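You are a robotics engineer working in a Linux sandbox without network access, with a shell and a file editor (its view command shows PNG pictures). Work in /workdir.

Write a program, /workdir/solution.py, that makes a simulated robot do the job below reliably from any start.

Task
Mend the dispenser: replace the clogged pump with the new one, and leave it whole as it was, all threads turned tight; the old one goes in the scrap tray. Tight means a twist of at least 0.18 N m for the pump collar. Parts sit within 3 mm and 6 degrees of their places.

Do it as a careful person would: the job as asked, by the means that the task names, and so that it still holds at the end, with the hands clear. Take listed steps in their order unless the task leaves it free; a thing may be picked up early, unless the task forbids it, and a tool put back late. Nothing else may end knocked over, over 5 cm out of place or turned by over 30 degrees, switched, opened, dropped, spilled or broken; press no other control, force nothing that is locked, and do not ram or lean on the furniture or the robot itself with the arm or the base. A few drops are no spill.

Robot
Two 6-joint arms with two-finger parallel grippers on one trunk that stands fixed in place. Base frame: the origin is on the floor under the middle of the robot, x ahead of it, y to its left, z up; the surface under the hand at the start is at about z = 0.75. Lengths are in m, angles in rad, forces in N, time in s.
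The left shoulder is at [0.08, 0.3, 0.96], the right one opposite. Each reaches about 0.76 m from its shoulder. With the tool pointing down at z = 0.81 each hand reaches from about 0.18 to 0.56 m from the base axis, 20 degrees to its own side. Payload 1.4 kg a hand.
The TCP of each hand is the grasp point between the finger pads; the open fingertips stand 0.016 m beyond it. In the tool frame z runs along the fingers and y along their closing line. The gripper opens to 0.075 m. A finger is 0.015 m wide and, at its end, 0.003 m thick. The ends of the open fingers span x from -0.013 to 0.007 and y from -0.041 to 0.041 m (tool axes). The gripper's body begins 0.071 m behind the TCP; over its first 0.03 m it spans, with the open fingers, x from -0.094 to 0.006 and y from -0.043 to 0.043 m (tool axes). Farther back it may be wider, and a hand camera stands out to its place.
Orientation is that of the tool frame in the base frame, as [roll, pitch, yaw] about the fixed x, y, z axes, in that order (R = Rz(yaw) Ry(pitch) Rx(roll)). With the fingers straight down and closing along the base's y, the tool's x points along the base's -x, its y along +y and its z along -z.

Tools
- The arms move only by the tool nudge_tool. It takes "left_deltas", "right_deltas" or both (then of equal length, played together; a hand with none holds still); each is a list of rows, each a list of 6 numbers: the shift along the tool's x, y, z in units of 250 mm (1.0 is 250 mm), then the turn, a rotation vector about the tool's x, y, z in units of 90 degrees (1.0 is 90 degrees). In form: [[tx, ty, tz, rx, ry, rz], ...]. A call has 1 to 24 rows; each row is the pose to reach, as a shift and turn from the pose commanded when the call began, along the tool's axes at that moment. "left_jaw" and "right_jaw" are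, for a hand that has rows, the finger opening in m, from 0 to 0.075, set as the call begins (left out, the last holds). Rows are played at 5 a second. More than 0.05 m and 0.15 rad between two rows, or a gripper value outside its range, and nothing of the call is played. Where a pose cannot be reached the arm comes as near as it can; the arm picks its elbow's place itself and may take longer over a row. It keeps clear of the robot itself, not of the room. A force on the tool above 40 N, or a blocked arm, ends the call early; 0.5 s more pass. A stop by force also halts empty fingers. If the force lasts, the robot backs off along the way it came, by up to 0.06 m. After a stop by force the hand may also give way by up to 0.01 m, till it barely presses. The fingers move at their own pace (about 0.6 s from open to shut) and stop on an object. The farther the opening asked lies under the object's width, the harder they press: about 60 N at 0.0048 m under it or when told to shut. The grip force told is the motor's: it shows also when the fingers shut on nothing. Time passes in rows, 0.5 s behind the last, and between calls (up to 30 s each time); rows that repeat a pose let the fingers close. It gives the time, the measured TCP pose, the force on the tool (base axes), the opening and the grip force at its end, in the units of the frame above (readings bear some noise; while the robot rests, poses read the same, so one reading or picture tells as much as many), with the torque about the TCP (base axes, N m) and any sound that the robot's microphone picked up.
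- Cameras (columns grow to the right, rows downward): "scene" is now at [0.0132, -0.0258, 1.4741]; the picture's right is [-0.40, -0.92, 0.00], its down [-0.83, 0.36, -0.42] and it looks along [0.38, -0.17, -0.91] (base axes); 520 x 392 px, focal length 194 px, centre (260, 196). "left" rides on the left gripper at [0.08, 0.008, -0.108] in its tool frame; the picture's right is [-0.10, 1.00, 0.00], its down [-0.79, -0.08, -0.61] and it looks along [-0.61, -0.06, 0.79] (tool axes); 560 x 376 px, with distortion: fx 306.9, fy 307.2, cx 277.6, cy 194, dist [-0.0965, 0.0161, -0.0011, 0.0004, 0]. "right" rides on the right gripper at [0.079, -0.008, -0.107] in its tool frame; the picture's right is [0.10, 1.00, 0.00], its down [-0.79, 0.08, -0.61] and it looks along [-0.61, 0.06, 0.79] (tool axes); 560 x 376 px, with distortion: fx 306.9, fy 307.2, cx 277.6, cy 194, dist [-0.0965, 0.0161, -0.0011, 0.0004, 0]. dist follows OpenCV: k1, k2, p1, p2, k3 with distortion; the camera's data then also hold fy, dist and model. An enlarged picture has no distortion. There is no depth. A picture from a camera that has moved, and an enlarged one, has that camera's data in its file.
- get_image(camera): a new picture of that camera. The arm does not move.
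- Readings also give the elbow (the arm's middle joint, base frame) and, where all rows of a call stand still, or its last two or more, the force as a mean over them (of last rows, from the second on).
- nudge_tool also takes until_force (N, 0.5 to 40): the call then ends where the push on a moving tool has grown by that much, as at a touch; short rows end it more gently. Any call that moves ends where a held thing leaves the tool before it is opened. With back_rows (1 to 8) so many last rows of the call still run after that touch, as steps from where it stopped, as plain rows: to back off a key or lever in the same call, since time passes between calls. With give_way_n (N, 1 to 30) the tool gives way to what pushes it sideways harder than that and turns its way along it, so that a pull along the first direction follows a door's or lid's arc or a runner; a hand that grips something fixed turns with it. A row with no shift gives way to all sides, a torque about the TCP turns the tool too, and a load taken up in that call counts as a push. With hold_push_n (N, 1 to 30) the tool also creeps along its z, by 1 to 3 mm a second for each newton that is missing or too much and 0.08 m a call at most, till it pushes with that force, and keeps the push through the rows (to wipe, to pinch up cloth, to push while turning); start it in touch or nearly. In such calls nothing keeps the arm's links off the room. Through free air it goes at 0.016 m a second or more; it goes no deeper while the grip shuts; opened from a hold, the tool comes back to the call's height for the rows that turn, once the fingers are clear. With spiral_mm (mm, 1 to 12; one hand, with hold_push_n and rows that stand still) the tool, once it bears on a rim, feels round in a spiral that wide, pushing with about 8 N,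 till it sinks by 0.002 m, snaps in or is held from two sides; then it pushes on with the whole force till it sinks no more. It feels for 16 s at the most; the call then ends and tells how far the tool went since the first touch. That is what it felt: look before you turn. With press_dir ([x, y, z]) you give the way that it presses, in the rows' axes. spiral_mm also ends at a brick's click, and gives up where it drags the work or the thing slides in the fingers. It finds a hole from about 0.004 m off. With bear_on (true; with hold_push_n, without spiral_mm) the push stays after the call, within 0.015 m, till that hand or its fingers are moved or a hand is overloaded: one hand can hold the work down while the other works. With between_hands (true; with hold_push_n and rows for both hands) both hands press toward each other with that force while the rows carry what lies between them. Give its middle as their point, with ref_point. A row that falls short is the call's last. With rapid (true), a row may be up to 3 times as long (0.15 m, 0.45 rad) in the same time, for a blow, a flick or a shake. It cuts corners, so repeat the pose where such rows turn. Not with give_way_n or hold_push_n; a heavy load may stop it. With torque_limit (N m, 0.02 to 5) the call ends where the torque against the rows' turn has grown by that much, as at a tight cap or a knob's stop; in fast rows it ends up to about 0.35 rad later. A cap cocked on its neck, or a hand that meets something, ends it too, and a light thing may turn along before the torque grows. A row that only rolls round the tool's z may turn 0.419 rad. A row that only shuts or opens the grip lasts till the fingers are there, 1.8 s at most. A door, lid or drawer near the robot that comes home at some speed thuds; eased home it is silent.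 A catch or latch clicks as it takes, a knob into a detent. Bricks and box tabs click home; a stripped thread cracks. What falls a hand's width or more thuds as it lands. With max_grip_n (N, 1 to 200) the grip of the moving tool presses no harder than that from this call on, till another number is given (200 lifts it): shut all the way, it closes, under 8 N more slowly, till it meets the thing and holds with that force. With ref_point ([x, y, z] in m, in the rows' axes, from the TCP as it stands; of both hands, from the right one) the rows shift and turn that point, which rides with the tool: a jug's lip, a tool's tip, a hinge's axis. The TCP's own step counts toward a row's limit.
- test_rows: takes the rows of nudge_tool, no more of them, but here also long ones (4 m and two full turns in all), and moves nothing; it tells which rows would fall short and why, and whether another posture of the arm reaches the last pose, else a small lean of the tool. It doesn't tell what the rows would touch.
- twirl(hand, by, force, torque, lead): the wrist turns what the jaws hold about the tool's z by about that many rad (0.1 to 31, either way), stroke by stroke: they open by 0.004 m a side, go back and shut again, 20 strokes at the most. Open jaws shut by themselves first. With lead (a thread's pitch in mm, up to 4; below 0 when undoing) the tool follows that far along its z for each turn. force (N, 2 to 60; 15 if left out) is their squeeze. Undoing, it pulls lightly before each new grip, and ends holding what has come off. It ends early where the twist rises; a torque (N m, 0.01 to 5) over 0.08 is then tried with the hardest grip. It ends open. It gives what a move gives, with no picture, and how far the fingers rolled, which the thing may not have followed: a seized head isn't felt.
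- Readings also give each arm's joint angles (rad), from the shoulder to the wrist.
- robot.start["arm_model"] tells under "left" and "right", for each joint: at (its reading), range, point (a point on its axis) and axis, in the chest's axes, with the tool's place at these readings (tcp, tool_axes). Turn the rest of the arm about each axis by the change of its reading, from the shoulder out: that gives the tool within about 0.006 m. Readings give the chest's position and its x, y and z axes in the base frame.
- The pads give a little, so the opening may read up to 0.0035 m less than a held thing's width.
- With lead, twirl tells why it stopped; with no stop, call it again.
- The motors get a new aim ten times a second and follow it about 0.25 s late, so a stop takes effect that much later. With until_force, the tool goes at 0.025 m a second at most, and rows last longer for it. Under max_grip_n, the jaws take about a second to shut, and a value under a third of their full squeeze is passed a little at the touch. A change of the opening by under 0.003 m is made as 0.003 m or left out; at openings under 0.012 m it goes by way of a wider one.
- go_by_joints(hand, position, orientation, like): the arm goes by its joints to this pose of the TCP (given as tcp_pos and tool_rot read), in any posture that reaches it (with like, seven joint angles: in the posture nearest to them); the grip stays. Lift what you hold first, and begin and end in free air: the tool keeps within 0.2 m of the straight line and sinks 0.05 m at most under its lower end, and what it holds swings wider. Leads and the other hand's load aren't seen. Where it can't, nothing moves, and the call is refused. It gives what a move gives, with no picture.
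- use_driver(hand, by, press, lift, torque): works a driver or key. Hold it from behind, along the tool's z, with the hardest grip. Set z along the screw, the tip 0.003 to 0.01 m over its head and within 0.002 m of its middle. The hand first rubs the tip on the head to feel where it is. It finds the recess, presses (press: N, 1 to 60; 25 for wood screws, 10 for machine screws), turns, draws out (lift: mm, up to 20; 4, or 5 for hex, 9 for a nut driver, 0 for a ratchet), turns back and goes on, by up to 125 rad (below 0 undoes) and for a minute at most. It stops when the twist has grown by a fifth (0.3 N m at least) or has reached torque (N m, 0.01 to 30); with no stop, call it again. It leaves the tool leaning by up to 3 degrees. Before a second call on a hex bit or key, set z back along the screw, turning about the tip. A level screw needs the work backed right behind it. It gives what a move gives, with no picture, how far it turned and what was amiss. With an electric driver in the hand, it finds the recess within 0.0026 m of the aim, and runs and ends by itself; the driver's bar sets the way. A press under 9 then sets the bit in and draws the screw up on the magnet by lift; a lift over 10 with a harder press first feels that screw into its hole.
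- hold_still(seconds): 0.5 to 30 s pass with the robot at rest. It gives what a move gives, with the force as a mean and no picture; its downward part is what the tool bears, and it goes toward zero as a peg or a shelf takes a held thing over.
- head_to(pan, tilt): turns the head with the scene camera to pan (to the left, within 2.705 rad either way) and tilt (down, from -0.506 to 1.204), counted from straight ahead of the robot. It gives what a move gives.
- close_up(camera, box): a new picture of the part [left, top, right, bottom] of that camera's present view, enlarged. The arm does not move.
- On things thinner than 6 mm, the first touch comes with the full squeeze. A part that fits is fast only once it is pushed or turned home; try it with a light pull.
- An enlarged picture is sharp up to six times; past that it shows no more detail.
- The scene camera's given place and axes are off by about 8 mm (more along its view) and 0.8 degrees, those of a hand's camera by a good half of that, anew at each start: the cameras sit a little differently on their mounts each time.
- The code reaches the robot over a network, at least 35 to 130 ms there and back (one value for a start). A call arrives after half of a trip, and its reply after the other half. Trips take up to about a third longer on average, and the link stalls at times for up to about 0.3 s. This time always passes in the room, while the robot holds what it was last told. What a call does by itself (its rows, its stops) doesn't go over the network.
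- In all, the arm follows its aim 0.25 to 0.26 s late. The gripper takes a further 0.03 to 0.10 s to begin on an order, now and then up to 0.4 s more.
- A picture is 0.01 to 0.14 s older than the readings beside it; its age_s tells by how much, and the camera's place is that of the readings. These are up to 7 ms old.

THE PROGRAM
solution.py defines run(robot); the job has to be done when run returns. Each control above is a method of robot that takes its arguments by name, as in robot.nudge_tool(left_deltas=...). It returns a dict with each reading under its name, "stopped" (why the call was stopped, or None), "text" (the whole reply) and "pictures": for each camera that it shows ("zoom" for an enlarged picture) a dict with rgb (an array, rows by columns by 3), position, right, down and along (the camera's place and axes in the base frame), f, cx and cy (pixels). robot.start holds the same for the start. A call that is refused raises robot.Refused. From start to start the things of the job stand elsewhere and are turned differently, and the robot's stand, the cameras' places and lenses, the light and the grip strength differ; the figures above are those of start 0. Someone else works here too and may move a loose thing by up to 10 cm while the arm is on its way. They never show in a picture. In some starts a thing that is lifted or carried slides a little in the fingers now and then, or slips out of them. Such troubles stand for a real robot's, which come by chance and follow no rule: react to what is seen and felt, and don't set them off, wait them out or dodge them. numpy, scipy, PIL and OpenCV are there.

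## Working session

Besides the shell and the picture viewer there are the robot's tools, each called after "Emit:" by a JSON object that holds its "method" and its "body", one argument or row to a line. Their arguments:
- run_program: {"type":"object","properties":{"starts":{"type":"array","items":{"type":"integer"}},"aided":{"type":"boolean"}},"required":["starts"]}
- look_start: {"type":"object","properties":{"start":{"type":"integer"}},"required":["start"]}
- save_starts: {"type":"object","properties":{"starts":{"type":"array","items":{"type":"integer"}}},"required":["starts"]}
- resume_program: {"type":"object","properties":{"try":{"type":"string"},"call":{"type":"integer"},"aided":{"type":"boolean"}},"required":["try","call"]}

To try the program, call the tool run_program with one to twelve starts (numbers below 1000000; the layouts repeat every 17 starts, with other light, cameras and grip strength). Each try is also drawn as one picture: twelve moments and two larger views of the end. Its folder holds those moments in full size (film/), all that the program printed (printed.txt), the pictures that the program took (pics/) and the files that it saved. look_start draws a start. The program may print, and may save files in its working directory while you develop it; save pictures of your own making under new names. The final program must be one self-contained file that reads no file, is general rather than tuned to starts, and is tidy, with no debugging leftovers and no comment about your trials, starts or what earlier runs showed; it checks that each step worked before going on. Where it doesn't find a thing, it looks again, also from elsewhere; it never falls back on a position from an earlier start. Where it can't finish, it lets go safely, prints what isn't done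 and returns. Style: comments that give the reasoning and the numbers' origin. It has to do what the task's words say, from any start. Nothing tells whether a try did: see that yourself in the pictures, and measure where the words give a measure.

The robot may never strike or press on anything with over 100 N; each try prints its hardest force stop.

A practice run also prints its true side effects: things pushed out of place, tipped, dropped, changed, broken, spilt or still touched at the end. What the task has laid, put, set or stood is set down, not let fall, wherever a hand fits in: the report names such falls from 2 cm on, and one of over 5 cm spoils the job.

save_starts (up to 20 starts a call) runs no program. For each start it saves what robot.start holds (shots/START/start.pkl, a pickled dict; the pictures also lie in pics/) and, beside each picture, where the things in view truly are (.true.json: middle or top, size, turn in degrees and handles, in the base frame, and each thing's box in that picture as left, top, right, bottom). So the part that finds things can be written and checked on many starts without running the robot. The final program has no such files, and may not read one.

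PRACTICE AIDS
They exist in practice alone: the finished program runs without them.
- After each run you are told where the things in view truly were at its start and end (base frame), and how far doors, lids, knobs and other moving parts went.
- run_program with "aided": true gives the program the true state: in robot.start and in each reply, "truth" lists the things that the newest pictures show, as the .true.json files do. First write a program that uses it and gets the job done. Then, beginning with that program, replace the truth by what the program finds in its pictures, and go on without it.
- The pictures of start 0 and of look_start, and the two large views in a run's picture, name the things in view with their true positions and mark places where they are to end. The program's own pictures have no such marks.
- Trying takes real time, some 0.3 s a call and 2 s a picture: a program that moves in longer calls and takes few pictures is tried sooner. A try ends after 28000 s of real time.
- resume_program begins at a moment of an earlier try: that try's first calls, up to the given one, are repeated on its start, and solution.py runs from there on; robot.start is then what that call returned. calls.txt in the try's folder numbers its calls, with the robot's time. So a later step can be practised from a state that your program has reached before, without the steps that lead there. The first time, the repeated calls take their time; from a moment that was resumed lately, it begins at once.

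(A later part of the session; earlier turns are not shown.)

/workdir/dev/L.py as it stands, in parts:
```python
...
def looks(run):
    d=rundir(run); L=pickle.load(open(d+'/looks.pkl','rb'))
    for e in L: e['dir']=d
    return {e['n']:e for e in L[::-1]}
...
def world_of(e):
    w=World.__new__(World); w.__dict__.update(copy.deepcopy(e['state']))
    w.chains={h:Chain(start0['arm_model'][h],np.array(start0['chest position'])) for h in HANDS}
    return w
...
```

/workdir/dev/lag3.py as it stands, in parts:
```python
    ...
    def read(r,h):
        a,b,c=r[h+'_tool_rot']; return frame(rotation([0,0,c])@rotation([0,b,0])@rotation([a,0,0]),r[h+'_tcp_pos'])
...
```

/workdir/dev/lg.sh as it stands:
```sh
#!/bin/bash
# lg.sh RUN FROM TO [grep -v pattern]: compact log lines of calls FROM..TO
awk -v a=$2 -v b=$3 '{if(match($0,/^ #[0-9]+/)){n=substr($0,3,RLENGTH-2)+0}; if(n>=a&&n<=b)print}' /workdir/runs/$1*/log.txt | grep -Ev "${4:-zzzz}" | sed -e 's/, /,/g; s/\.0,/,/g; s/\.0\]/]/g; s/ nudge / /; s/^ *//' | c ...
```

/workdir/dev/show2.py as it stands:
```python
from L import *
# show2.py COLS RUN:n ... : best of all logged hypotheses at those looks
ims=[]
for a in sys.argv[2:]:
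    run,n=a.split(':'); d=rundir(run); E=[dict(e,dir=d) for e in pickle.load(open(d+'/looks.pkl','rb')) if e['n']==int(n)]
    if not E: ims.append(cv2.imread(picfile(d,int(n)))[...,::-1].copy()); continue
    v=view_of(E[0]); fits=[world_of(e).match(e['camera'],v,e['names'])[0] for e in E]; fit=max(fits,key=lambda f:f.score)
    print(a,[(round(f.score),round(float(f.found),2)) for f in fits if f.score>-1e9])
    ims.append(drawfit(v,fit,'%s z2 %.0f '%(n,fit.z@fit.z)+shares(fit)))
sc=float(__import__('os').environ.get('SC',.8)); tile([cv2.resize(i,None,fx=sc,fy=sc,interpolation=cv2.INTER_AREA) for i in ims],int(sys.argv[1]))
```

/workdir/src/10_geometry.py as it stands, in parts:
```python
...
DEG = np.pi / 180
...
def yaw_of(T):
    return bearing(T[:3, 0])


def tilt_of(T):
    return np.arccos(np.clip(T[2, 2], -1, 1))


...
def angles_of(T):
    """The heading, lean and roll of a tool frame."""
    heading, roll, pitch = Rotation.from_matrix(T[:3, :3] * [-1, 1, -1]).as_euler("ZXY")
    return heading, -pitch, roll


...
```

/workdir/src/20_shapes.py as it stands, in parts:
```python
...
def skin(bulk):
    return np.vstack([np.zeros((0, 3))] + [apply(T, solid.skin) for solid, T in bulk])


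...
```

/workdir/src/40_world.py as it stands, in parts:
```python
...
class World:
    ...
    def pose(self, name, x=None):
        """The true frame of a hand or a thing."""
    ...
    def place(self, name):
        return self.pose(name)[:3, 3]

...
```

Emit:
{"method": "run_program", "body": {
  "starts": [57,58,59,60,61,62,63,64,65,66,67,68]
}}

```text
start 57: the program ran to its end; ended at 933 s after 707 calls; force stops 0; side effects: none; picture: runs/030_start57/film.png
truly, at the start (base frame, m): hand wash dispenser middle [0.408, 0.053, 0.81], turned -99.0 degrees; new pump middle [0.451, 0.292, 0.826], turned -67.0 degrees; pump head middle [0.404, 0.054, 0.904], turned -99.0 degrees; pump collar middle [0.408, 0.053, 0.867], turned -99.0 degrees; dust cover middle [0.408, 0.053, 0.884], turned -99.0 degrees; disp scrap top [0.37, -0.369, 0.754], turned -59.0 degrees; green spares tray middle [0.451, 0.292, 0.793], turned -67.0 degrees; scrap tray middle [0.37, -0.369, 0.759], turned -59.0 degrees; crumpled wet wipe middle [0.644, -0.276, 0.762], its own corners [[0.578, -0.237, 0.778], [0.61, -0.313, 0.753], [0.68, -0.33, 0.77], [0.669, -0.233, 0.753]], 54% lying open; fresh wet wipe middle [0.69, -0.391, 0.76], its own corners [[0.614, -0.372, 0.76], [0.615, -0.41, 0.76], [0.765, -0.41, 0.76], [0.764, -0.372, 0.76]], 65% lying open; pack of wet wipes middle [0.69, -0.392, 0.759]; leaflet middle [0.678, 0.12, 0.883], turned -93.0 degrees; plastic basket middle [0.723, -0.343, 0.788], turned -90.0 degrees; folded wet wipe middle [0.758, -0.27, 0.755], its own corners [[0.725, -0.232, 0.753], [0.724, -0.232, 0.753], [0.725, -0.233, 0.754], [0.726, -0.232, 0.754]], 27% lying open
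truly, at the end (base frame, m): hand wash dispenser middle [0.406, 0.058, 0.81], turned -97.0 degrees; new pump middle [0.405, 0.057, 0.839], turned -46.0 degrees; pump head middle [0.401, 0.058, 0.904], turned -97.0 degrees; pump collar middle [0.406, 0.058, 0.867], turned -45.0 degrees; dust cover middle [0.406, 0.058, 0.884], turned -132.0 degrees; clogged pump middle [0.365, -0.371, 0.764], turned 57.0 degrees; disp scrap top [0.369, -0.369, 0.754], turned -59.0 degrees; scrap tray middle [0.369, -0.369, 0.759], turned -59.0 degrees; green spares tray middle [0.45, 0.292, 0.793], turned -67.0 degrees
the dispenser is mended

start 58: the program ran to its end; ended at 974 s after 729 calls; force stops 0; side effects: none; picture: runs/030_start58/film.png
truly, at the start (base frame, m): hand wash dispenser middle [0.3, 0.167, 0.81], turned -66.0 degrees; new pump middle [0.397, 0.393, 0.826], turned -59.0 degrees; pump head middle [0.296, 0.165, 0.904], turned -66.0 degrees; pump collar middle [0.3, 0.167, 0.867], turned -66.0 degrees; dust cover middle [0.3, 0.167, 0.884], turned -66.0 degrees; disp scrap top [0.347, -0.179, 0.754], turned -85.0 degrees; green spares tray middle [0.397, 0.393, 0.793], turned -59.0 degrees; scrap tray middle [0.347, -0.179, 0.759], turned -85.0 degrees; leaflet middle [0.648, 0.222, 0.883], turned -92.0 degrees; crumpled wet wipe middle [0.594, -0.176, 0.762], its own corners [[0.528, -0.137, 0.778], [0.56, -0.213, 0.753], [0.63, -0.23, 0.77], [0.619, -0.133, 0.753]], 54% lying open; fresh wet wipe middle [0.64, -0.291, 0.76], its own corners [[0.564, -0.272, 0.76], [0.565, -0.31, 0.76], [0.715, -0.31, 0.76], [0.714, -0.272, 0.76]], 65% lying open; pack of wet wipes middle [0.64, -0.292, 0.759]; plastic basket middle [0.673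, -0.243, 0.788], turned -90.0 degrees; dish cloth middle [0.543, -0.592, 0.751], its own corners [[0.448, -0.493, 0.751], [0.443, -0.681, 0.751], [0.631, -0.688, 0.751], [0.637, -0.5, 0.751]], 100% lying open; folded wet wipe middle [0.708, -0.17, 0.755], its own corners [[0.675, -0.132, 0.753], [0.674, -0.132, 0.753], [0.675, -0.133, 0.754], [0.676, -0.132, 0.754]], 27% lying open; elbow rub bottle middle [0.801, 0.171, 0.815], turned -94.0 degrees
truly, at the end (base frame, m): hand wash dispenser middle [0.302, 0.172, 0.81], turned -66.0 degrees; new pump middle [0.302, 0.172, 0.839], turned -24.0 degrees; pump head middle [0.298, 0.171, 0.904], turned -67.0 degrees; pump collar middle [0.302, 0.172, 0.867], turned 7.0 degrees; dust cover middle [0.302, 0.172, 0.884], turned -97.0 degrees; clogged pump middle [0.354, -0.18, 0.764], turned -27.0 degrees; disp scrap top [0.347, -0.179, 0.754], turned -85.0 degrees; green spares tray middle [0.396, 0.393, 0.793], turned -59.0 degrees; scrap tray middle [0.347, -0.179, 0.759], turned -85.0 degrees; dish cloth middle [0.543, -0.592, 0.751], its own corners [[0.448, -0.493, 0.751], [0.443, -0.681, 0.751], [0.631, -0.688, 0.751], [0.637, -0.5, 0.751]], 100% lying open
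truly, parts that move: spray bottle trigger turns from 0 (shut) to 20 (open) degrees: -0 at the start, -0 to -0 on the way, -0 at the end; foot talc flip lid turns from 0 (shut) to 150 (open) degrees: -0 at the start, -0 to -0 on the way, -0 at the end
the head is not where it was; looking again
the dispenser is mended

start 59: the program ran to its end; ended at 227 s after 168 calls; force stops 0; side effects: none; picture: runs/030_start59/film.png
truly, at the start (base frame, m): hand wash dispenser middle [0.341, -0.074, 0.81], turned -81.0 degrees; new pump middle [0.409, 0.167, 0.826], turned -57.0 degrees; pump head middle [0.337, -0.074, 0.904], turned -81.0 degrees; pump collar middle [0.341, -0.074, 0.867], turned -81.0 degrees; dust cover middle [0.341, -0.074, 0.884], turned -81.0 degrees; disp scrap top [0.332, -0.357, 0.754], turned -88.0 degrees; scrap tray middle [0.332, -0.357, 0.759], turned -88.0 degrees; green spares tray middle [0.409, 0.167, 0.793], turned -57.0 degrees; crumpled wet wipe middle [0.594, -0.326, 0.762], its own corners [[0.528, -0.287, 0.778], [0.56, -0.363, 0.753], [0.63, -0.38, 0.77], [0.619, -0.283, 0.753]], 54% lying open; pack of wet wipes middle [0.64, -0.442, 0.759]; plastic basket middle [0.673, -0.393, 0.788], turned -90.0 degrees; leaflet middle [0.643, 0.093, 0.883], turned -84.0 degrees; folded wet wipe middle [0.708, -0.32, 0.755], its own corners [[0.675, -0.282, 0.753], [0.674, -0.282, 0.753], [0.675, -0.283, 0.754], [0.676, -0.282, 0.754]], 27% lying open
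truly, at the end (base frame, m): hand wash dispenser middle [0.296, 0.24, 0.81], turned -92.0 degrees; new pump middle [0.411, 0.17, 0.826], turned -55.0 degrees; pump head middle [0.292, 0.24, 0.904], turned -90.0 degrees; pump collar middle [0.296, 0.24, 0.867], turned -92.0 degrees; dust cover middle [0.296, 0.24, 0.884], turned -92.0 degrees; clogged pump middle [0.296, 0.24, 0.839], turned -92.0 degrees; disp scrap top [0.332, -0.357, 0.754], turned -88.0 degrees; scrap tray middle [0.332, -0.357, 0.759], turned -88.0 degrees; green spares tray middle [0.411, 0.17, 0.793], turned -55.0 degrees; crumpled wet wipe middle [0.594, -0.326, 0.762], its own corners [[0.528, -0.287, 0.778], [0.56, -0.363, 0.753], [0.63, -0.38, 0.77], [0.619, -0.283, 0.753]], 54% lying open; fresh wet wipe middle [0.64, -0.441, 0.76], its own corners [[0.564, -0.422, 0.76], [0.565, -0.46, 0.76], [0.715, -0.46, 0.76], [0.714, -0.422, 0.76]], 65% lying open; pack of wet wipes middle [0.64, -0.442, 0.759]
the bottle does not rest on the table; looking again
the right hand is not clear of the bottle; looking again
the right hand is not clear of the bottle; looking again
the right hand is not clear of the bottle; looking again
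the right hand is not clear of the bottle; looking again
not done: the new pump is not fitted; the collar is not fitted; the head is not fitted; the cover is not fitted; the old pump was not seen in the scrap tray

start 60: the program ran to its end; ended at 873 s after 715 calls; force stops 0; side effects: none; picture: runs/030_start60/film.png
truly, at the start (base frame, m): hand wash dispenser middle [0.505, 0.114, 0.81], turned -49.0 degrees; new pump middle [0.553, 0.345, 0.826], turned -94.0 degrees; pump head middle [0.502, 0.112, 0.904], turned -49.0 degrees; pump collar middle [0.505, 0.114, 0.867], turned -49.0 degrees; dust cover middle [0.505, 0.114, 0.884], turned -49.0 degrees; clogged pump middle [0.505, 0.114, 0.839], turned -49.0 degrees; disp scrap top [0.493, -0.332, 0.754], turned -81.0 degrees; scrap tray middle [0.493, -0.332, 0.759], turned -81.0 degrees; green spares tray middle [0.553, 0.345, 0.793], turned -94.0 degrees; leaflet middle [0.762, 0.21, 0.883], turned -89.0 degrees; crumpled wet wipe middle [0.744, -0.226, 0.762], its own corners [[0.678, -0.187, 0.778], [0.71, -0.263, 0.753], [0.78, -0.28, 0.77], [0.769, -0.183, 0.753]], 54% lying open; fresh wet wipe middle [0.79, -0.341, 0.76], its own corners [[0.714, -0.322, 0.76], [0.715, -0.36, 0.76], [0.865, -0.36, 0.76], [0.864, -0.322, 0.76]], 65% lying open; pack of wet wipes middle [0.79, -0.342, 0.759]; plastic basket middle [0.823, -0.293, 0.788], turned -90.0 degrees
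truly, at the end (base frame, m): hand wash dispenser middle [0.513, 0.117, 0.81], turned -49.0 degrees; new pump middle [0.513, 0.118, 0.839], turned -18.0 degrees; pump head middle [0.51, 0.115, 0.904], turned -50.0 degrees; pump collar middle [0.513, 0.117, 0.867], turned 0.0 degrees; dust cover middle [0.513, 0.117, 0.884], turned -65.0 degrees; clogged pump middle [0.492, -0.333, 0.764], turned -177.0 degrees; disp scrap top [0.493, -0.332, 0.754], turned -81.0 degrees; scrap tray middle [0.493, -0.332, 0.759], turned -81.0 degrees; green spares tray middle [0.552, 0.345, 0.793], turned -94.0 degrees
the dispenser is mended

start 61: the program ran to its end; ended at 1003 s after 764 calls; force stops 0; side effects: none; picture: runs/030_start61/film.png
truly, at the start (base frame, m): hand wash dispenser middle [0.462, 0.227, 0.81], turned -67.0 degrees; new pump middle [0.579, 0.306, 0.826], turned -84.0 degrees; pump head middle [0.458, 0.225, 0.904], turned -67.0 degrees; pump collar middle [0.462, 0.227, 0.867], turned -67.0 degrees; dust cover middle [0.462, 0.227, 0.884], turned -67.0 degrees; clogged pump middle [0.462, 0.227, 0.839], turned -67.0 degrees; disp scrap top [0.465, -0.294, 0.754], turned -64.0 degrees; scrap tray middle [0.465, -0.294, 0.759], turned -64.0 degrees; green spares tray middle [0.579, 0.306, 0.793], turned -84.0 degrees; crumpled wet wipe middle [0.694, -0.176, 0.762], its own corners [[0.628, -0.137, 0.778], [0.66, -0.213, 0.753], [0.73, -0.23, 0.77], [0.719, -0.133, 0.753]], 54% lying open; fresh wet wipe middle [0.74, -0.291, 0.76], its own corners [[0.664, -0.272, 0.76], [0.665, -0.31, 0.76], [0.815, -0.31, 0.76], [0.814, -0.272, 0.76]], 65% lying open; pack of wet wipes middle [0.74, -0.292, 0.759]; plastic basket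 middle [0.773, -0.243, 0.788], turned -90.0 degrees; dish cloth middle [0.643, -0.592, 0.751], its own corners [[0.548, -0.493, 0.751], [0.543, -0.681, 0.751], [0.731, -0.688, 0.751], [0.737, -0.5, 0.751]], 100% lying open; folded wet wipe middle [0.808, -0.17, 0.755], its own corners [[0.775, -0.132, 0.753], [0.774, -0.132, 0.753], [0.775, -0.133, 0.754], [0.776, -0.132, 0.754]], 27% lying open
truly, at the end (base frame, m): hand wash dispenser middle [0.46, 0.235, 0.81], turned -66.0 degrees; new pump middle [0.46, 0.236, 0.839], turned -52.0 degrees; pump head middle [0.457, 0.235, 0.904], turned -67.0 degrees; pump collar middle [0.46, 0.235, 0.867], turned -62.0 degrees; dust cover middle [0.46, 0.235, 0.884], turned -108.0 degrees; clogged pump middle [0.481, -0.289, 0.764], turned 17.0 degrees; disp scrap top [0.465, -0.294, 0.754], turned -64.0 degrees; scrap tray middle [0.465, -0.294, 0.759], turned -64.0 degrees; green spares tray middle [0.578, 0.306, 0.793], turned -84.0 degrees
truly, parts that move: spray bottle trigger turns from 0 (shut) to 20 (open) degrees: -0 at the start, -0 to -0 on the way, -0 at the end
the cover is not where it was; looking again
the dispenser is mended

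start 62: the program ran to its end; ended at 1169 s after 851 calls; force stops 0; side effects: none; picture: runs/030_start62/film.png
truly, at the start (base frame, m): hand wash dispenser middle [0.531, 0.244, 0.81], turned -48.0 degrees; pump head middle [0.528, 0.241, 0.904], turned -48.0 degrees; pump collar middle [0.531, 0.244, 0.867], turned -48.0 degrees; dust cover middle [0.531, 0.244, 0.884], turned -48.0 degrees; clogged pump middle [0.531, 0.244, 0.839], turned -48.0 degrees; disp scrap top [0.415, -0.298, 0.754], turned -118.0 degrees; scrap tray middle [0.415, -0.298, 0.759], turned -118.0 degrees; green spares tray middle [0.5, 0.4, 0.793], turned -96.0 degrees; crumpled wet wipe middle [0.644, -0.176, 0.762], its own corners [[0.578, -0.137, 0.778], [0.61, -0.213, 0.753], [0.68, -0.23, 0.77], [0.669, -0.133, 0.753]], 54% lying open; fresh wet wipe middle [0.69, -0.291, 0.76], its own corners [[0.614, -0.272, 0.76], [0.615, -0.31, 0.76], [0.765, -0.31, 0.76], [0.764, -0.272, 0.76]], 65% lying open; pack of wet wipes middle [0.69, -0.292, 0.759]; leaflet middle [0.701, 0.131, 0.883], turned -93.0 degrees; plastic basket middle [0.723, -0.243, 0.788], turned -90.0 degrees; dish cloth middle [0.593, -0.592, 0.751], its own corners [[0.498, -0.493, 0.751], [0.493, -0.681, 0.751], [0.681, -0.688, 0.751], [0.687, -0.5, 0.751]], 100% lying open; folded wet wipe middle [0.758, -0.17, 0.755], its own corners [[0.725, -0.132, 0.753], [0.724, -0.132, 0.753], [0.725, -0.133, 0.754], [0.726, -0.132, 0.754]], 27% lying open
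truly, at the end (base frame, m): hand wash dispenser middle [0.536, 0.242, 0.81], turned -49.0 degrees; new pump middle [0.536, 0.242, 0.839], turned -42.0 degrees; pump head middle [0.533, 0.239, 0.904], turned -53.0 degrees; pump collar middle [0.536, 0.242, 0.867], turned 18.0 degrees; dust cover middle [0.536, 0.242, 0.884], turned -76.0 degrees; clogged pump middle [0.414, -0.3, 0.764], turned 162.0 degrees; disp scrap top [0.415, -0.298, 0.754], turned -118.0 degrees; scrap tray middle [0.415, -0.298, 0.759], turned -118.0 degrees; green spares tray middle [0.5, 0.4, 0.793], turned -96.0 degrees; dish cloth middle [0.593, -0.592, 0.751], its own corners [[0.498, -0.493, 0.751], [0.493, -0.681, 0.751], [0.681, -0.688, 0.751], [0.687, -0.5, 0.751]], 100% lying open
truly, parts that move: spray bottle trigger turns from 0 (shut) to 20 (open) degrees: -0 at the start, -0 to -0 on the way, -0 at the end
the head is not where it was; looking again
the dispenser is mended

start 63: the program ran to its end; ended at 216 s after 159 calls; force stops 0; side effects: none; picture: runs/030_start63/film.png
truly, at the start (base frame, m): hand wash dispenser middle [0.417, -0.098, 0.81], turned -54.0 degrees; new pump middle [0.393, 0.188, 0.826], turned -77.0 degrees; pump head middle [0.413, -0.101, 0.904], turned -54.0 degrees; pump collar middle [0.417, -0.098, 0.867], turned -54.0 degrees; dust cover middle [0.417, -0.098, 0.884], turned -54.0 degrees; disp scrap top [0.377, -0.457, 0.754], turned -99.0 degrees; green spares tray middle [0.393, 0.188, 0.793], turned -77.0 degrees; scrap tray middle [0.377, -0.457, 0.759], turned -99.0 degrees; crumpled wet wipe middle [0.594, -0.326, 0.762], its own corners [[0.528, -0.287, 0.778], [0.56, -0.363, 0.753], [0.63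, -0.38, 0.77], [0.619, -0.283, 0.753]], 54% lying open; pack of wet wipes middle [0.64, -0.442, 0.759]; plastic basket middle [0.673, -0.393, 0.788], turned -90.0 degrees; folded wet wipe middle [0.708, -0.32, 0.755], its own corners [[0.675, -0.282, 0.753], [0.674, -0.282, 0.753], [0.675, -0.283, 0.754], [0.676, -0.282, 0.754]], 27% lying open; leaflet middle [0.646, 0.023, 0.883], turned -90.0 degrees
truly, at the end (base frame, m): hand wash dispenser middle [0.268, 0.164, 0.81], turned -28.0 degrees; new pump middle [0.389, 0.206, 0.826], turned -89.0 degrees; pump head middle [0.266, 0.16, 0.904], turned -28.0 degrees; pump collar middle [0.268, 0.164, 0.867], turned -28.0 degrees; dust cover middle [0.268, 0.164, 0.884], turned -28.0 degrees; clogged pump middle [0.268, 0.164, 0.839], turned -28.0 degrees; disp scrap top [0.377, -0.457, 0.754], turned -99.0 degrees; scrap tray middle [0.377, -0.457, 0.759], turned -99.0 degrees; green spares tray middle [0.389, 0.206, 0.793], turned -89.0 degrees; crumpled wet wipe middle [0.594, -0.326, 0.762], its own corners [[0.528, -0.287, 0.778], [0.56, -0.363, 0.753], [0.63, -0.38, 0.77], [0.619, -0.283, 0.753]], 54% lying open
the bottle does not rest on the table; looking again
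the right hand is not clear of the bottle; looking again
the right hand is not clear of the bottle; looking again
the right hand is not clear of the bottle; looking again
the right hand is not clear of the bottle; looking again
not done: the new pump is not fitted; the collar is not fitted; the head is not fitted; the cover is not fitted; the old pump was not seen in the scrap tray

start 64: the program ran to its end; ended at 913 s after 703 calls; force stops 0; side effects: none; picture: runs/030_start64/film.png
truly, at the start (base frame, m): hand wash dispenser middle [0.489, 0.082, 0.81], turned -160.0 degrees; new pump middle [0.491, 0.288, 0.826], turned -67.0 degrees; pump head middle [0.488, 0.086, 0.904], turned -160.0 degrees; pump collar middle [0.489, 0.082, 0.867], turned -160.0 degrees; dust cover middle [0.489, 0.082, 0.884], turned -160.0 degrees; clogged pump middle [0.489, 0.082, 0.839], turned -160.0 degrees; disp scrap top [0.371, -0.328, 0.754], turned -84.0 degrees; scrap tray middle [0.371, -0.328, 0.759], turned -84.0 degrees; green spares tray middle [0.491, 0.288, 0.793], turned -67.0 degrees; crumpled wet wipe middle [0.644, -0.276, 0.762], its own corners [[0.578, -0.237, 0.778], [0.61, -0.313, 0.753], [0.68, -0.33, 0.77], [0.669, -0.233, 0.753]], 54% lying open; fresh wet wipe middle [0.69, -0.391, 0.76], its own corners [[0.614, -0.372, 0.76], [0.615, -0.41, 0.76], [0.765, -0.41, 0.76], [0.764, -0.372, 0.76]], 65% lying open; pack of wet wipes middle [0.69, -0.392, 0.759]; plastic basket middle [0.723, -0.343, 0.788], turned -90.0 degrees; folded wet wipe middle [0.758, -0.27, 0.755], its own corners [[0.725, -0.232, 0.753], [0.724, -0.232, 0.753], [0.725, -0.233, 0.754], [0.726, -0.232, 0.754]], 27% lying open; leaflet middle [0.709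, 0.031, 0.883], turned -91.0 degrees
truly, at the end (base frame, m): hand wash dispenser middle [0.498, 0.082, 0.81], turned -163.0 degrees; new pump middle [0.498, 0.082, 0.839], turned -114.0 degrees; pump head middle [0.497, 0.086, 0.904], turned -161.0 degrees; pump collar middle [0.498, 0.082, 0.867], turned -127.0 degrees; dust cover middle [0.498, 0.082, 0.884], turned -172.0 degrees; clogged pump middle [0.373, -0.326, 0.764], turned 16.0 degrees; disp scrap top [0.371, -0.328, 0.754], turned -84.0 degrees; scrap tray middle [0.371, -0.328, 0.759], turned -84.0 degrees; green spares tray middle [0.49, 0.288, 0.793], turned -67.0 degrees
the dispenser is mended

start 65: the program ran to its end; ended at 930 s after 714 calls; force stops 0; side effects: none; picture: runs/030_start65/film.png
truly, at the start (base frame, m): hand wash dispenser middle [0.451, 0.198, 0.81], turned -114.0 degrees; new pump middle [0.425, 0.348, 0.826], turned -80.0 degrees; pump head middle [0.447, 0.2, 0.904], turned -114.0 degrees; pump collar middle [0.451, 0.198, 0.867], turned -114.0 degrees; dust cover middle [0.451, 0.198, 0.884], turned -114.0 degrees; disp scrap top [0.33, -0.266, 0.754], turned -120.0 degrees; scrap tray middle [0.33, -0.266, 0.759], turned -120.0 degrees; green spares tray middle [0.425, 0.348, 0.793], turned -80.0 degrees; crumpled wet wipe middle [0.594, -0.176, 0.762], its own corners [[0.528, -0.137, 0.778], [0.56, -0.213, 0.753], [0.63, -0.23, 0.77], [0.619, -0.133, 0.753]], 54% lying open; fresh wet wipe middle [0.64, -0.291, 0.76], its own corners [[0.564, -0.272, 0.76], [0.565, -0.31, 0.76], [0.715, -0.31, 0.76], [0.714, -0.272, 0.76]], 65% lying open; pack of wet wipes middle [0.64, -0.292, 0.759]; plastic basket middle [0.673, -0.243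, 0.788], turned -90.0 degrees; leaflet middle [0.611, 0.161, 0.883], turned -90.0 degrees; dish cloth middle [0.543, -0.592, 0.751], its own corners [[0.448, -0.493, 0.751], [0.443, -0.681, 0.751], [0.631, -0.688, 0.751], [0.637, -0.5, 0.751]], 100% lying open; folded wet wipe middle [0.708, -0.17, 0.755], its own corners [[0.675, -0.132, 0.753], [0.674, -0.132, 0.753], [0.675, -0.133, 0.754], [0.676, -0.132, 0.754]], 27% lying open
truly, at the end (base frame, m): hand wash dispenser middle [0.456, 0.192, 0.81], turned -118.0 degrees; new pump middle [0.455, 0.192, 0.839], turned -84.0 degrees; pump head middle [0.451, 0.194, 0.904], turned -119.0 degrees; pump collar middle [0.456, 0.192, 0.867], turned -114.0 degrees; dust cover middle [0.456, 0.192, 0.884], turned -148.0 degrees; clogged pump middle [0.322, -0.265, 0.764], turned 156.0 degrees; disp scrap top [0.33, -0.266, 0.754], turned -120.0 degrees; green spares tray middle [0.424, 0.348, 0.793], turned -80.0 degrees; scrap tray middle [0.33, -0.266, 0.759], turned -120.0 degrees; dish cloth middle [0.543, -0.592, 0.751], its own corners [[0.448, -0.493, 0.751], [0.443, -0.681, 0.751], [0.631, -0.688, 0.751], [0.637, -0.5, 0.751]], 100% lying open
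truly, parts that move: spray bottle trigger turns from 0 (shut) to 20 (open) degrees: -0 at the start, -0 to -0 on the way, -0 at the end
the dispenser is mended

start 66: the program ran to its end; ended at 833 s after 618 calls; force stops 0; side effects: none; picture: runs/030_start66/film.png
truly, at the start (base frame, m): hand wash dispenser middle [0.394, 0.18, 0.81], turned -31.0 degrees; new pump middle [0.465, 0.445, 0.826], turned -74.0 degrees; pump head middle [0.392, 0.176, 0.904], turned -31.0 degrees; pump collar middle [0.394, 0.18, 0.867], turned -31.0 degrees; dust cover middle [0.394, 0.18, 0.884], turned -31.0 degrees; clogged pump middle [0.394, 0.18, 0.839], turned -31.0 degrees; disp scrap top [0.43, -0.233, 0.754], turned -79.0 degrees; scrap tray middle [0.43, -0.233, 0.759], turned -79.0 degrees; green spares tray middle [0.465, 0.445, 0.793], turned -74.0 degrees; leaflet middle [0.68, 0.179, 0.883], turned -86.0 degrees; fresh wet wipe middle [0.69, -0.241, 0.76], its own corners [[0.614, -0.222, 0.76], [0.615, -0.26, 0.76], [0.765, -0.26, 0.76], [0.764, -0.222, 0.76]], 65% lying open; pack of wet wipes middle [0.69, -0.242, 0.759]; crumpled wet wipe middle [0.644, -0.126, 0.762], its own corners [[0.578, -0.087, 0.778], [0.61, -0.163, 0.753], [0.68, -0.18, 0.77], [0.669, -0.083, 0.753]], 54% lying open; dish cloth middle [0.593, -0.542, 0.751], its own corners [[0.498, -0.443, 0.751], [0.493, -0.631, 0.751], [0.681, -0.638, 0.751], [0.687, -0.45, 0.751]], 100% lying open; plastic basket middle [0.723, -0.193, 0.788], turned -90.0 degrees; folded wet wipe middle [0.758, -0.12, 0.755], its own corners [[0.725, -0.082, 0.753], [0.724, -0.082, 0.753], [0.725, -0.083, 0.754], [0.726, -0.082, 0.754]], 27% lying open
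truly, at the end (base frame, m): hand wash dispenser middle [0.369, 0.122, 0.81], turned -56.0 degrees; new pump middle [0.37, 0.122, 0.839], turned -120.0 degrees; pump head middle [0.367, 0.121, 0.904], turned -71.0 degrees; pump collar middle [0.369, 0.122, 0.867], turned -53.0 degrees; dust cover middle [0.372, 0.372, 0.789], turned -36.0 degrees; clogged pump middle [0.435, -0.231, 0.764], turned -176.0 degrees; disp scrap top [0.43, -0.233, 0.754], turned -79.0 degrees; leaflet middle [0.68, 0.179, 0.883], turned -86.0 degrees; scrap tray middle [0.43, -0.233, 0.759], turned -79.0 degrees; green spares tray middle [0.465, 0.444, 0.793], turned -74.0 degrees; crumpled wet wipe middle [0.644, -0.126, 0.762], its own corners [[0.578, -0.087, 0.778], [0.61, -0.163, 0.753], [0.68, -0.18, 0.77], [0.669, -0.083, 0.753]], 54% lying open; dish cloth middle [0.593, -0.542, 0.751], its own corners [[0.498, -0.443, 0.751], [0.493, -0.631, 0.751], [0.681, -0.638, 0.751], [0.687, -0.45, 0.751]], 100% lying open
truly, parts that move: spray bottle trigger turns from 0 (shut) to 20 (open) degrees: -0 at the start, -0 to -0 on the way, -0 at the end
the left hand was stopped: out of reach; looking again
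the left hand is not clear of the head; looking again
the left hand is not clear of the head; looking again
the left hand is not clear of the head; looking again
the left hand is not clear of the head; looking again
not done: the head is not fitted; the cover is not fitted

start 67: the program ran to its end; ended at 989 s after 737 calls; force stops 0; side effects: none; picture: runs/030_start67/film.png
truly, at the start (base frame, m): hand wash dispenser middle [0.364, 0.158, 0.81], turned -74.0 degrees; new pump middle [0.429, 0.296, 0.826], turned -56.0 degrees; pump head middle [0.36, 0.157, 0.904], turned -74.0 degrees; pump collar middle [0.364, 0.158, 0.867], turned -74.0 degrees; dust cover middle [0.364, 0.158, 0.884], turned -74.0 degrees; disp scrap top [0.381, -0.265, 0.754], turned -72.0 degrees; green spares tray middle [0.429, 0.296, 0.793], turned -56.0 degrees; scrap tray middle [0.381, -0.265, 0.759], turned -72.0 degrees; crumpled wet wipe middle [0.594, -0.276, 0.762], its own corners [[0.528, -0.237, 0.778], [0.56, -0.313, 0.753], [0.63, -0.33, 0.77], [0.619, -0.233, 0.753]], 54% lying open; fresh wet wipe middle [0.64, -0.391, 0.76], its own corners [[0.564, -0.372, 0.76], [0.565, -0.41, 0.76], [0.715, -0.41, 0.76], [0.714, -0.372, 0.76]], 65% lying open; pack of wet wipes middle [0.64, -0.392, 0.759]; leaflet middle [0.624, 0.113, 0.883], turned -90.0 degrees; plastic basket middle [0.673, -0.343, 0.788], turned -90.0 degrees; folded wet wipe middle [0.708, -0.27, 0.755], its own corners [[0.675, -0.232, 0.753], [0.674, -0.232, 0.753], [0.675, -0.233, 0.754], [0.676, -0.232, 0.754]], 27% lying open; dish cloth middle [0.543, -0.692, 0.751], its own corners [[0.448, -0.593, 0.751], [0.443, -0.781, 0.751], [0.631, -0.788, 0.751], [0.637,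 -0.6, 0.751]], 100% lying open
truly, at the end (base frame, m): hand wash dispenser middle [0.354, 0.164, 0.81], turned -73.0 degrees; new pump middle [0.354, 0.163, 0.839], turned -112.0 degrees; pump head middle [0.349, 0.162, 0.904], turned -74.0 degrees; pump collar middle [0.354, 0.164, 0.867], turned -25.0 degrees; dust cover middle [0.354, 0.164, 0.884], turned -107.0 degrees; clogged pump middle [0.385, -0.261, 0.764], turned -175.0 degrees; disp scrap top [0.377, -0.265, 0.754], turned -74.0 degrees; green spares tray middle [0.428, 0.295, 0.793], turned -56.0 degrees; leaflet middle [0.624, 0.113, 0.883], turned -90.0 degrees; scrap tray middle [0.377, -0.265, 0.759], turned -74.0 degrees
truly, parts that move: spray bottle trigger turns from 0 (shut) to 20 (open) degrees: -0 at the start, -0 to -0 on the way, -0 at the end
the right hand was stopped: out of reach; looking again
the right hand was stopped: out of reach; looking again
the right hand was stopped: out of reach; looking again
the right hand was stopped: out of reach; looking again
the dispenser is mended

start 68: the program ran to its end; ended at 910 s after 706 calls; force stops 0; side effects: none; picture: runs/030_start68/film.png
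truly, at the start (base frame, m): hand wash dispenser middle [0.384, -0.127, 0.81], turned -57.0 degrees; new pump middle [0.422, 0.195, 0.826], turned -82.0 degrees; pump head middle [0.38, -0.129, 0.904], turned -57.0 degrees; pump collar middle [0.384, -0.127, 0.867], turned -57.0 degrees; dust cover middle [0.384, -0.127, 0.884], turned -57.0 degrees; disp scrap top [0.345, -0.354, 0.754], turned -127.0 degrees; scrap tray middle [0.345, -0.354, 0.759], turned -127.0 degrees; green spares tray middle [0.422, 0.195, 0.793], turned -82.0 degrees; crumpled wet wipe middle [0.594, -0.326, 0.762], its own corners [[0.528, -0.287, 0.778], [0.56, -0.363, 0.753], [0.63, -0.38, 0.77], [0.619, -0.283, 0.753]], 54% lying open; pack of wet wipes middle [0.64, -0.442, 0.759]; plastic basket middle [0.673, -0.393, 0.788], turned -90.0 degrees; folded wet wipe middle [0.708, -0.32, 0.755], its own corners [[0.675, -0.282, 0.753], [0.674, -0.282, 0.753], [0.675, -0.283, 0.754], [0.676, -0.282, 0.754]], 27% lying open; leaflet middle [0.634, -0.027, 0.883], turned -85.0 degrees
truly, at the end (base frame, m): hand wash dispenser middle [0.387, -0.134, 0.81], turned -57.0 degrees; new pump middle [0.387, -0.134, 0.839], turned -81.0 degrees; pump head middle [0.383, -0.136, 0.904], turned -58.0 degrees; pump collar middle [0.387, -0.134, 0.867], turned -98.0 degrees; dust cover middle [0.387, -0.134, 0.884], turned -91.0 degrees; clogged pump middle [0.337, -0.351, 0.764], turned -46.0 degrees; disp scrap top [0.345, -0.354, 0.754], turned -127.0 degrees; scrap tray middle [0.345, -0.354, 0.759], turned -127.0 degrees; green spares tray middle [0.421, 0.195, 0.793], turned -82.0 degrees; crumpled wet wipe middle [0.594, -0.326, 0.762], its own corners [[0.528, -0.287, 0.778], [0.56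, -0.363, 0.753], [0.63, -0.38, 0.77], [0.619, -0.283, 0.753]], 54% lying open
the dispenser is mended
```

```bash
cd /workdir; cat > dev/t.sh <<'E'
#!/bin/bash
# t.sh RUN FROM TO [width]
/workdir/dev/lg.sh $1 $2 $3 | sed -e 's/ Mz [-0-9.]*//' | cut -c1-${4:-135} | awk '!/look/ || !s[$1]++'
E
chmod +x dev/t.sh; grep -E '^(>>|!!|    =)' runs/030_start59/log.txt | cut -c1-170 | sed -n '8,34p'; dev/t.sh 030_start59 36 75
```

```text
    = bottle est [344.6, -73.7, 750.0] yaw 8 tilt 0.0
    = spares est [407.0, 169.0, 750.0] yaw 34 tilt 0.0
    = scrap est [340.8, -362.1, 750.0] yaw 92 tilt 0.0
>> take_off cover @19 t37
>> steady  @19 t37
>> carry_bottle  @19 t37
>> set_down right @39 t67
>> withdraw  @54 t85
!! TROUBLE the bottle does not rest on the table [('take_off', 1777), ('steady', 1728), ('carry_to', 1714), ('carry_bottle', 1709), ('set_down', 1516)]
>> set_down right @55 t86
>> survey  @70 t101
>> withdraw  @71 t102
!! TROUBLE the right hand is not clear of the bottle [('rest', 1369)]
>> set_down right @72 t103
>> survey  @88 t119
>> withdraw  @89 t120
!! TROUBLE the right hand is not clear of the bottle [('rest', 1369)]
>> set_down right @90 t121
>> survey  @107 t139
>> withdraw  @108 t139
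!! TROUBLE the right hand is not clear of the bottle [('rest', 1369)]
>> set_down right @109 t140
>> survey  @127 t159
>> withdraw  @128 t160
!! TROUBLE the right hand is not clear of the bottle [('rest', 1369)]
>> set_down right @129 t160
>> let_go right @145 t177
#36 t64 r 1x[0.7,1.3,0.3,-0.1,0.1,0.1]  p [344.4,-87.2,826.9] F [2.2,-0.2,-1.7] w 74.9 g 0 
#37 t65 r 1x[0,0,0,0,0,0] {'max_grip_n': 40,'right_jaw': 0.0} p [344.5,-88.1,827.3] F [0.8,-0.3,0.2] w 58.0 g 41 
#38 t67 r 7x[-36.6,-4.6,-7.7,-0.1,-3.7,-2.2]  p [343.8,-88.8,846.4] F [0.7,0.6,-4.4] w 58.0 g 41 
#39 look right x1.0 z2 1 bottle 0.75/38 old pump 0.40/0 collar 0.39/0 head 0.50/0 cover 0.96/7
>> set_down right @39 t67
#40 t71 r 14x[-68.3,-29.9,153.1,61.2,-4.9,23]  p [336.1,75.8,848.4] F [-0.7,-1.6,-2.8] w 58.0 g 40 
#41 look right x1.0 z2 1 bottle 0.77/44 old pump 0.60/0 collar 0.45/1 head 0.67/0 cover 0.96/5
#42 t73 r 1x[6.7,-1.3,0.7,0.1,0.8,-0.3]  p [335.8,74.4,840.5] F [-0.4,0.8,-3.4] w 58.0 g 41 
#43 t74 r 2x[3.6,-0,2,-0.1,0,-0.1]  p [336.8,75.9,838.8] F [-0.8,-0.3,-3.5] w 58.0 g 41 
#44 t75 r 2x[4,-0.7,0.4,-0.1,0.2,-0.2]  p [338,76.7,838.1] F [-0.5,-0.1,-1.4] w 58.0 g 40 
#45 t76 r 2x[4.4,-0.6,-1,0.2,0.6,-0.3]  p [337.1,78.4,837.9] F [-0.2,-1.4,-1.8] w 58.0 g 41 
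#46 t77 r 2x[4.4,-2.5,-1.2,0.3,0.8,-0.4]  p [337.7,77.5,837.8] F [-0.4,0.1,-3.1] w 58.0 g 40 
#47 t78 r 2x[4.5,-1.4,-1.1,0.3,0.8,-0.5]  p [336.3,78.5,838] F [0.3,-1.2,-4.5] w 58.0 g 41 
#48 t79 r 2x[4.3,-3,-0.5,0.3,0.8,-0.6]  p [338.2,76.8,837.7] F [-0.6,0.6,-2.7] w 58.0 g 41 
#49 t80 r 2x[4.6,-0.5,-1,0.2,0.7,-0.6]  p [337.3,77.5,837.1] F [0.4,-0.2,0] w 58.0 g 41 
#50 t81 r 2x[4.5,-1.5,-0.6,0.3,0.7,-0.6]  p [336.4,77.4,837.6] F [-0.5,0.3,-2.3] w 58.0 g 40 
#51 t82 r 2x[4.2,-1.9,0.2,0.2,0.8,-0.4]  p [337.9,76.5,836.9] F [-1.3,-2,0.5] w 58.0 g 41 
#52 t83 r 2x[4.5,-0.3,-0.4,0.1,0.8,-0.4]  p [336.3,77.2,836.4] F [0.1,0.5,1.2] w 58.0 g 41 
#53 t84 r 2x[4.2,-1.8,0.5,0.2,0.7,-0.2]  p [337.5,76.6,836.5] F [-1.3,-0.8,2] w 58.0 g 41 
#54 t85 r 2x[4.4,-0.6,-0,0,0.7,-0.4]  p [337.7,76.8,836.3] F [-1.1,-0.9,3.1] w 58.0 g 41 
LOWER 9.8
>> withdraw  @54 t85
!! TROUBLE the bottle does not rest on the table [('take_off',1777),('steady',1728),('carry_to',1714),('carry_bottle',1709),('set_down'
#55 t86 l 1x[-2.3,-0.6,0.1,0,-0.1,0.1]  p [258.4,421,998.3] F [-1.4,-0.7,-1.4] w 24.5 g 0 
>> set_down right @55 t86
#56 t88 r 7x[-60.1,14.2,-0.4,-2.1,-8.6,5]  p [339.3,79.1,845] F [0,-0.6,-4.6] w 58.0 g 41 
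#57 look right x1.0 z2 0 bottle 0.78/46 old pump 0.80/1 collar 0.55/2 head 1.00/0 cover 0.96/5
#58 t89 r 1x[4.5,-0.6,-1,0,1.1,-0.5]  p [337.6,77.1,841.2] F [0.2,0.9,-4.3] w 58.0 g 40 
#59 t90 r 2x[3.5,-0.1,2.3,-0.2,-0.2,0.1]  p [337.8,77.4,840] F [0.2,-0.4,-3.2] w 58.0 g 41 
#60 t91 r 2x[3.6,-0.3,1.9,-0.1,-0,0.1]  p [338.8,79,838.7] F [-1,0.1,-2.7] w 58.0 g 40 
#61 t92 r 2x[4,-1,0.2,0.3,0.6,-0.2]  p [340.6,81.8,838.6] F [-1.2,-0.8,-5.5] w 58.0 g 41 
#62 t93 r 2x[4.8,-2.3,-2.6,0.3,0.8,-0.5]  p [340,81,838.1] F [-1,0.4,-2.6] w 58.0 g 40 
#63 t94 r 2x[4.6,-2,-1.6,0.2,0.9,-0.5]  p [339.5,79.7,837.8] F [0.6,-0.4,-3.1] w 58.0 g 40 
#64 t95 r 2x[4.3,-1.2,-0.4,0.3,1,-0.6]  p [338.7,80,837.3] F [-0.2,-0.7,1.8] w 58.0 g 40 
#65 t96 r 2x[4.2,-1.8,0.1,0.3,0.7,-0.6]  p [339.2,80,837.4] F [-0.2,0.3,-1.4] w 58.0 g 41 
#66 t97 r 2x[4.3,-1.5,-0.2,0.2,0.7,-0.4]  p [339.6,79.7,837.3] F [0.1,0.6,-1.3] w 58.0 g 41 
#67 t98 r 2x[4.4,-1,-0.3,0.2,0.6,-0.4]  p [338,80.7,837] F [-2.5,-2.1,1.5] w 58.0 g 40 
#68 t99 r 2x[4.1,-2.7,0.4,0.3,0.6,-0.3]  p [339.9,79.5,836.9] F [-1.6,0.1,1] w 58.0 g 41 
#69 t100 r 2x[4.5,-0.6,-0.4,0.2,0.7,-0.5]  p [340,79.8,836.5] F [-1.4,-0.7,2.2] w 58.0 g 41 
#70 t101 r 2x[4.6,-0.8,-0.5,0.1,0.8,-0.5]  p [340.1,80.1,836.2] F [-1.1,-0.6,2.2] w 58.0 g 41 
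LOWER 10.0
>> survey  @70 t101
#71 t102 l 1x[0,0,0,-0,-0,-0]  p [258.9,421.3,998.6] F [0.2,-1,-0.9] w 24.5 g 0 
>> withdraw  @71 t102
!! TROUBLE the right hand is not clear of the bottle [('rest',1369)]
#72 t103 l 1x[0,0,0,0,0,0]  p [258.9,421.3,998.6] F [-0.7,-0.2,-0.2] w 24.5 g 0 
>> set_down right @72 t103
#73 t105 r 6x[-57.5,14.6,0.8,-2.1,-8.1,4.8]  p [341.4,81.3,842.4] F [0,-0.1,-4.2] w 58.0 g 40 
#74 look right x1.0 z2 0 bottle 0.81/49 old pump 0.60/1 collar 0.58/3 head 0.50/0 cover 0.91/5
#75 t106 r 2x[4.3,0.2,-0.5,0.1,0.2,-0.2]  p [341.3,82.1,843.2] F [-0.7,-2.2,-2.3] w 58.0 g 41 
```

```bash
cd /workdir/dev; SC=0.8 python3 show2.py 4 030_start59:39 030_start59:41 030_start63:41 030_start63:57; cd ..; dev/t.sh 030_start63 38 48; cat > /tmp/a.py <<'E'
from L import *
for run,ns in (('030_start59',(39,41,57)),('030_start63',(39,41))):
  E=looks(run)
  for n in ns:
    if n not in E: continue
    w=world_of(E[n]); print(run,n,'bottle',w.place('bottle')*1e3,tilt_of(w.pose('bottle'))/DEG,yaw_of(w.pose('bottle'))/DEG,'hand',w.place('right')*1e3,'read',w.read['right'][:3,3]*1e3,np.array(angles_of(w.pose('right')))/DEG,'spares',w.place('spares')*1e3,'low',w.skin('right')[:,2].min())
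E
cd dev; PYTHONPATH=.:$PYTHONPATH python3 /tmp/a.py
```

```text
030_start59:39 [(48, 0.71)]
030_start59:41 [(52, 0.74)]
#38 t71 r 1x[4.9,-6.3,1.9,0.3,0.1,-1.6]  p [370.6,55.3,838.3] F [-0.9,-1.1,-3.7] w 57.8 g 34 
#39 t72 r 1x[-1.7,2.6,-0.1,-0.1,0.2,0.4]  p [370.9,56.1,838.6] F [5.3,1.7,-5] w 57.8 g 34 
#40 t73 r 1x[-1.3,3.3,-0.5,-0.3,0.3,0.6]  p [367.4,54.3,838.3] F [1.9,0.4,-4.3] w 57.8 g 34 
#41 t74 r 2x[3.9,-1.1,1.2,0.3,0,-0.2]  p [367.4,54.3,838] F [-0.3,-0.8,-2.4] w 57.8 g 34 
#42 t75 r 2x[3.9,-1.1,1.2,0.3,0,-0.2]  p [368.1,55.4,837.2] F [-0.1,-0.4,-2] w 57.8 g 34 
#43 t76 r 1x[3.8,0.2,0.4,-0.5,0.4,0.2]  p [368.9,56.4,837.3] F [-3.2,-0.7,-2.2] w 57.8 g 34 
#44 t77 r 2x[4.2,1.3,0.1,-0,0.2,0.3]  p [368.5,56.5,837.1] F [-3.3,-0.9,-0.2] w 57.8 g 34 
#45 t78 r 2x[4.3,0.9,-0.1,0.1,0.5,0.6]  p [369.7,55.6,837.5] F [0.4,-0.4,0.5] w 57.8 g 34 
#46 t79 r 2x[4,1.6,1.1,0,0.6,0.9]  p [369.7,56.3,836.7] F [1.3,0.7,1.5] w 57.8 g 34 
#47 t80 r 2x[4.2,1.8,0.6,-0.3,0.8,0.1]  p [369.1,56.9,837.3] F [4.4,-0.1,0.1] w 57.8 g 33 
#48 t81 r 2x[4.5,1.6,-0.1,-0,0.9,0.7]  p [369.1,56.6,836.9] F [2.2,-0.3,2.1] w 57.8 g 34 
030_start59 39 bottle [341.62 -69.49 769.22] 0.3446942825589342 8.634783605482594 hand [344.13 -87.81 846.49] read [341.26 -82.74 842.23] [98.68 68.22 -0.31] spares [404.87 170.57 750.01] low 0.7934586976853397
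030_start59 41 bottle [351.56  87.56 771.67] 0.9728701972146254 -54.897809316326764 hand [336.77  76.23 848.31] read [336.19  79.92 846.51] [35.22 69.22 -0.03] spares [404.94 170.56 750.01] low 0.7932834204349413
030_start59 57 bottle [354.35  90.6  769.09] 1.1522351342867743 -55.16399681153805 hand [340.13  79.38 845.3 ] read [339.49  82.92 843.56] [35.06 69.44  0.2 ] spares [404.97 170.55 750.01] low 0.7897860222377597Traceback (most recent call last):
  File "/workdir/dev/show2.py", line 6, in <module>
    if not E: ims.append(cv2.imread(picfile(d,int(n)))[...,::-1].copy()); continue
                                    ~~~~~~~^^^^^^^^^^
  File "/workdir/dev/L.py", line 24, in picfile
    return _files[d][n]
           ~~~~~~~~~^^^
KeyError: 41
```

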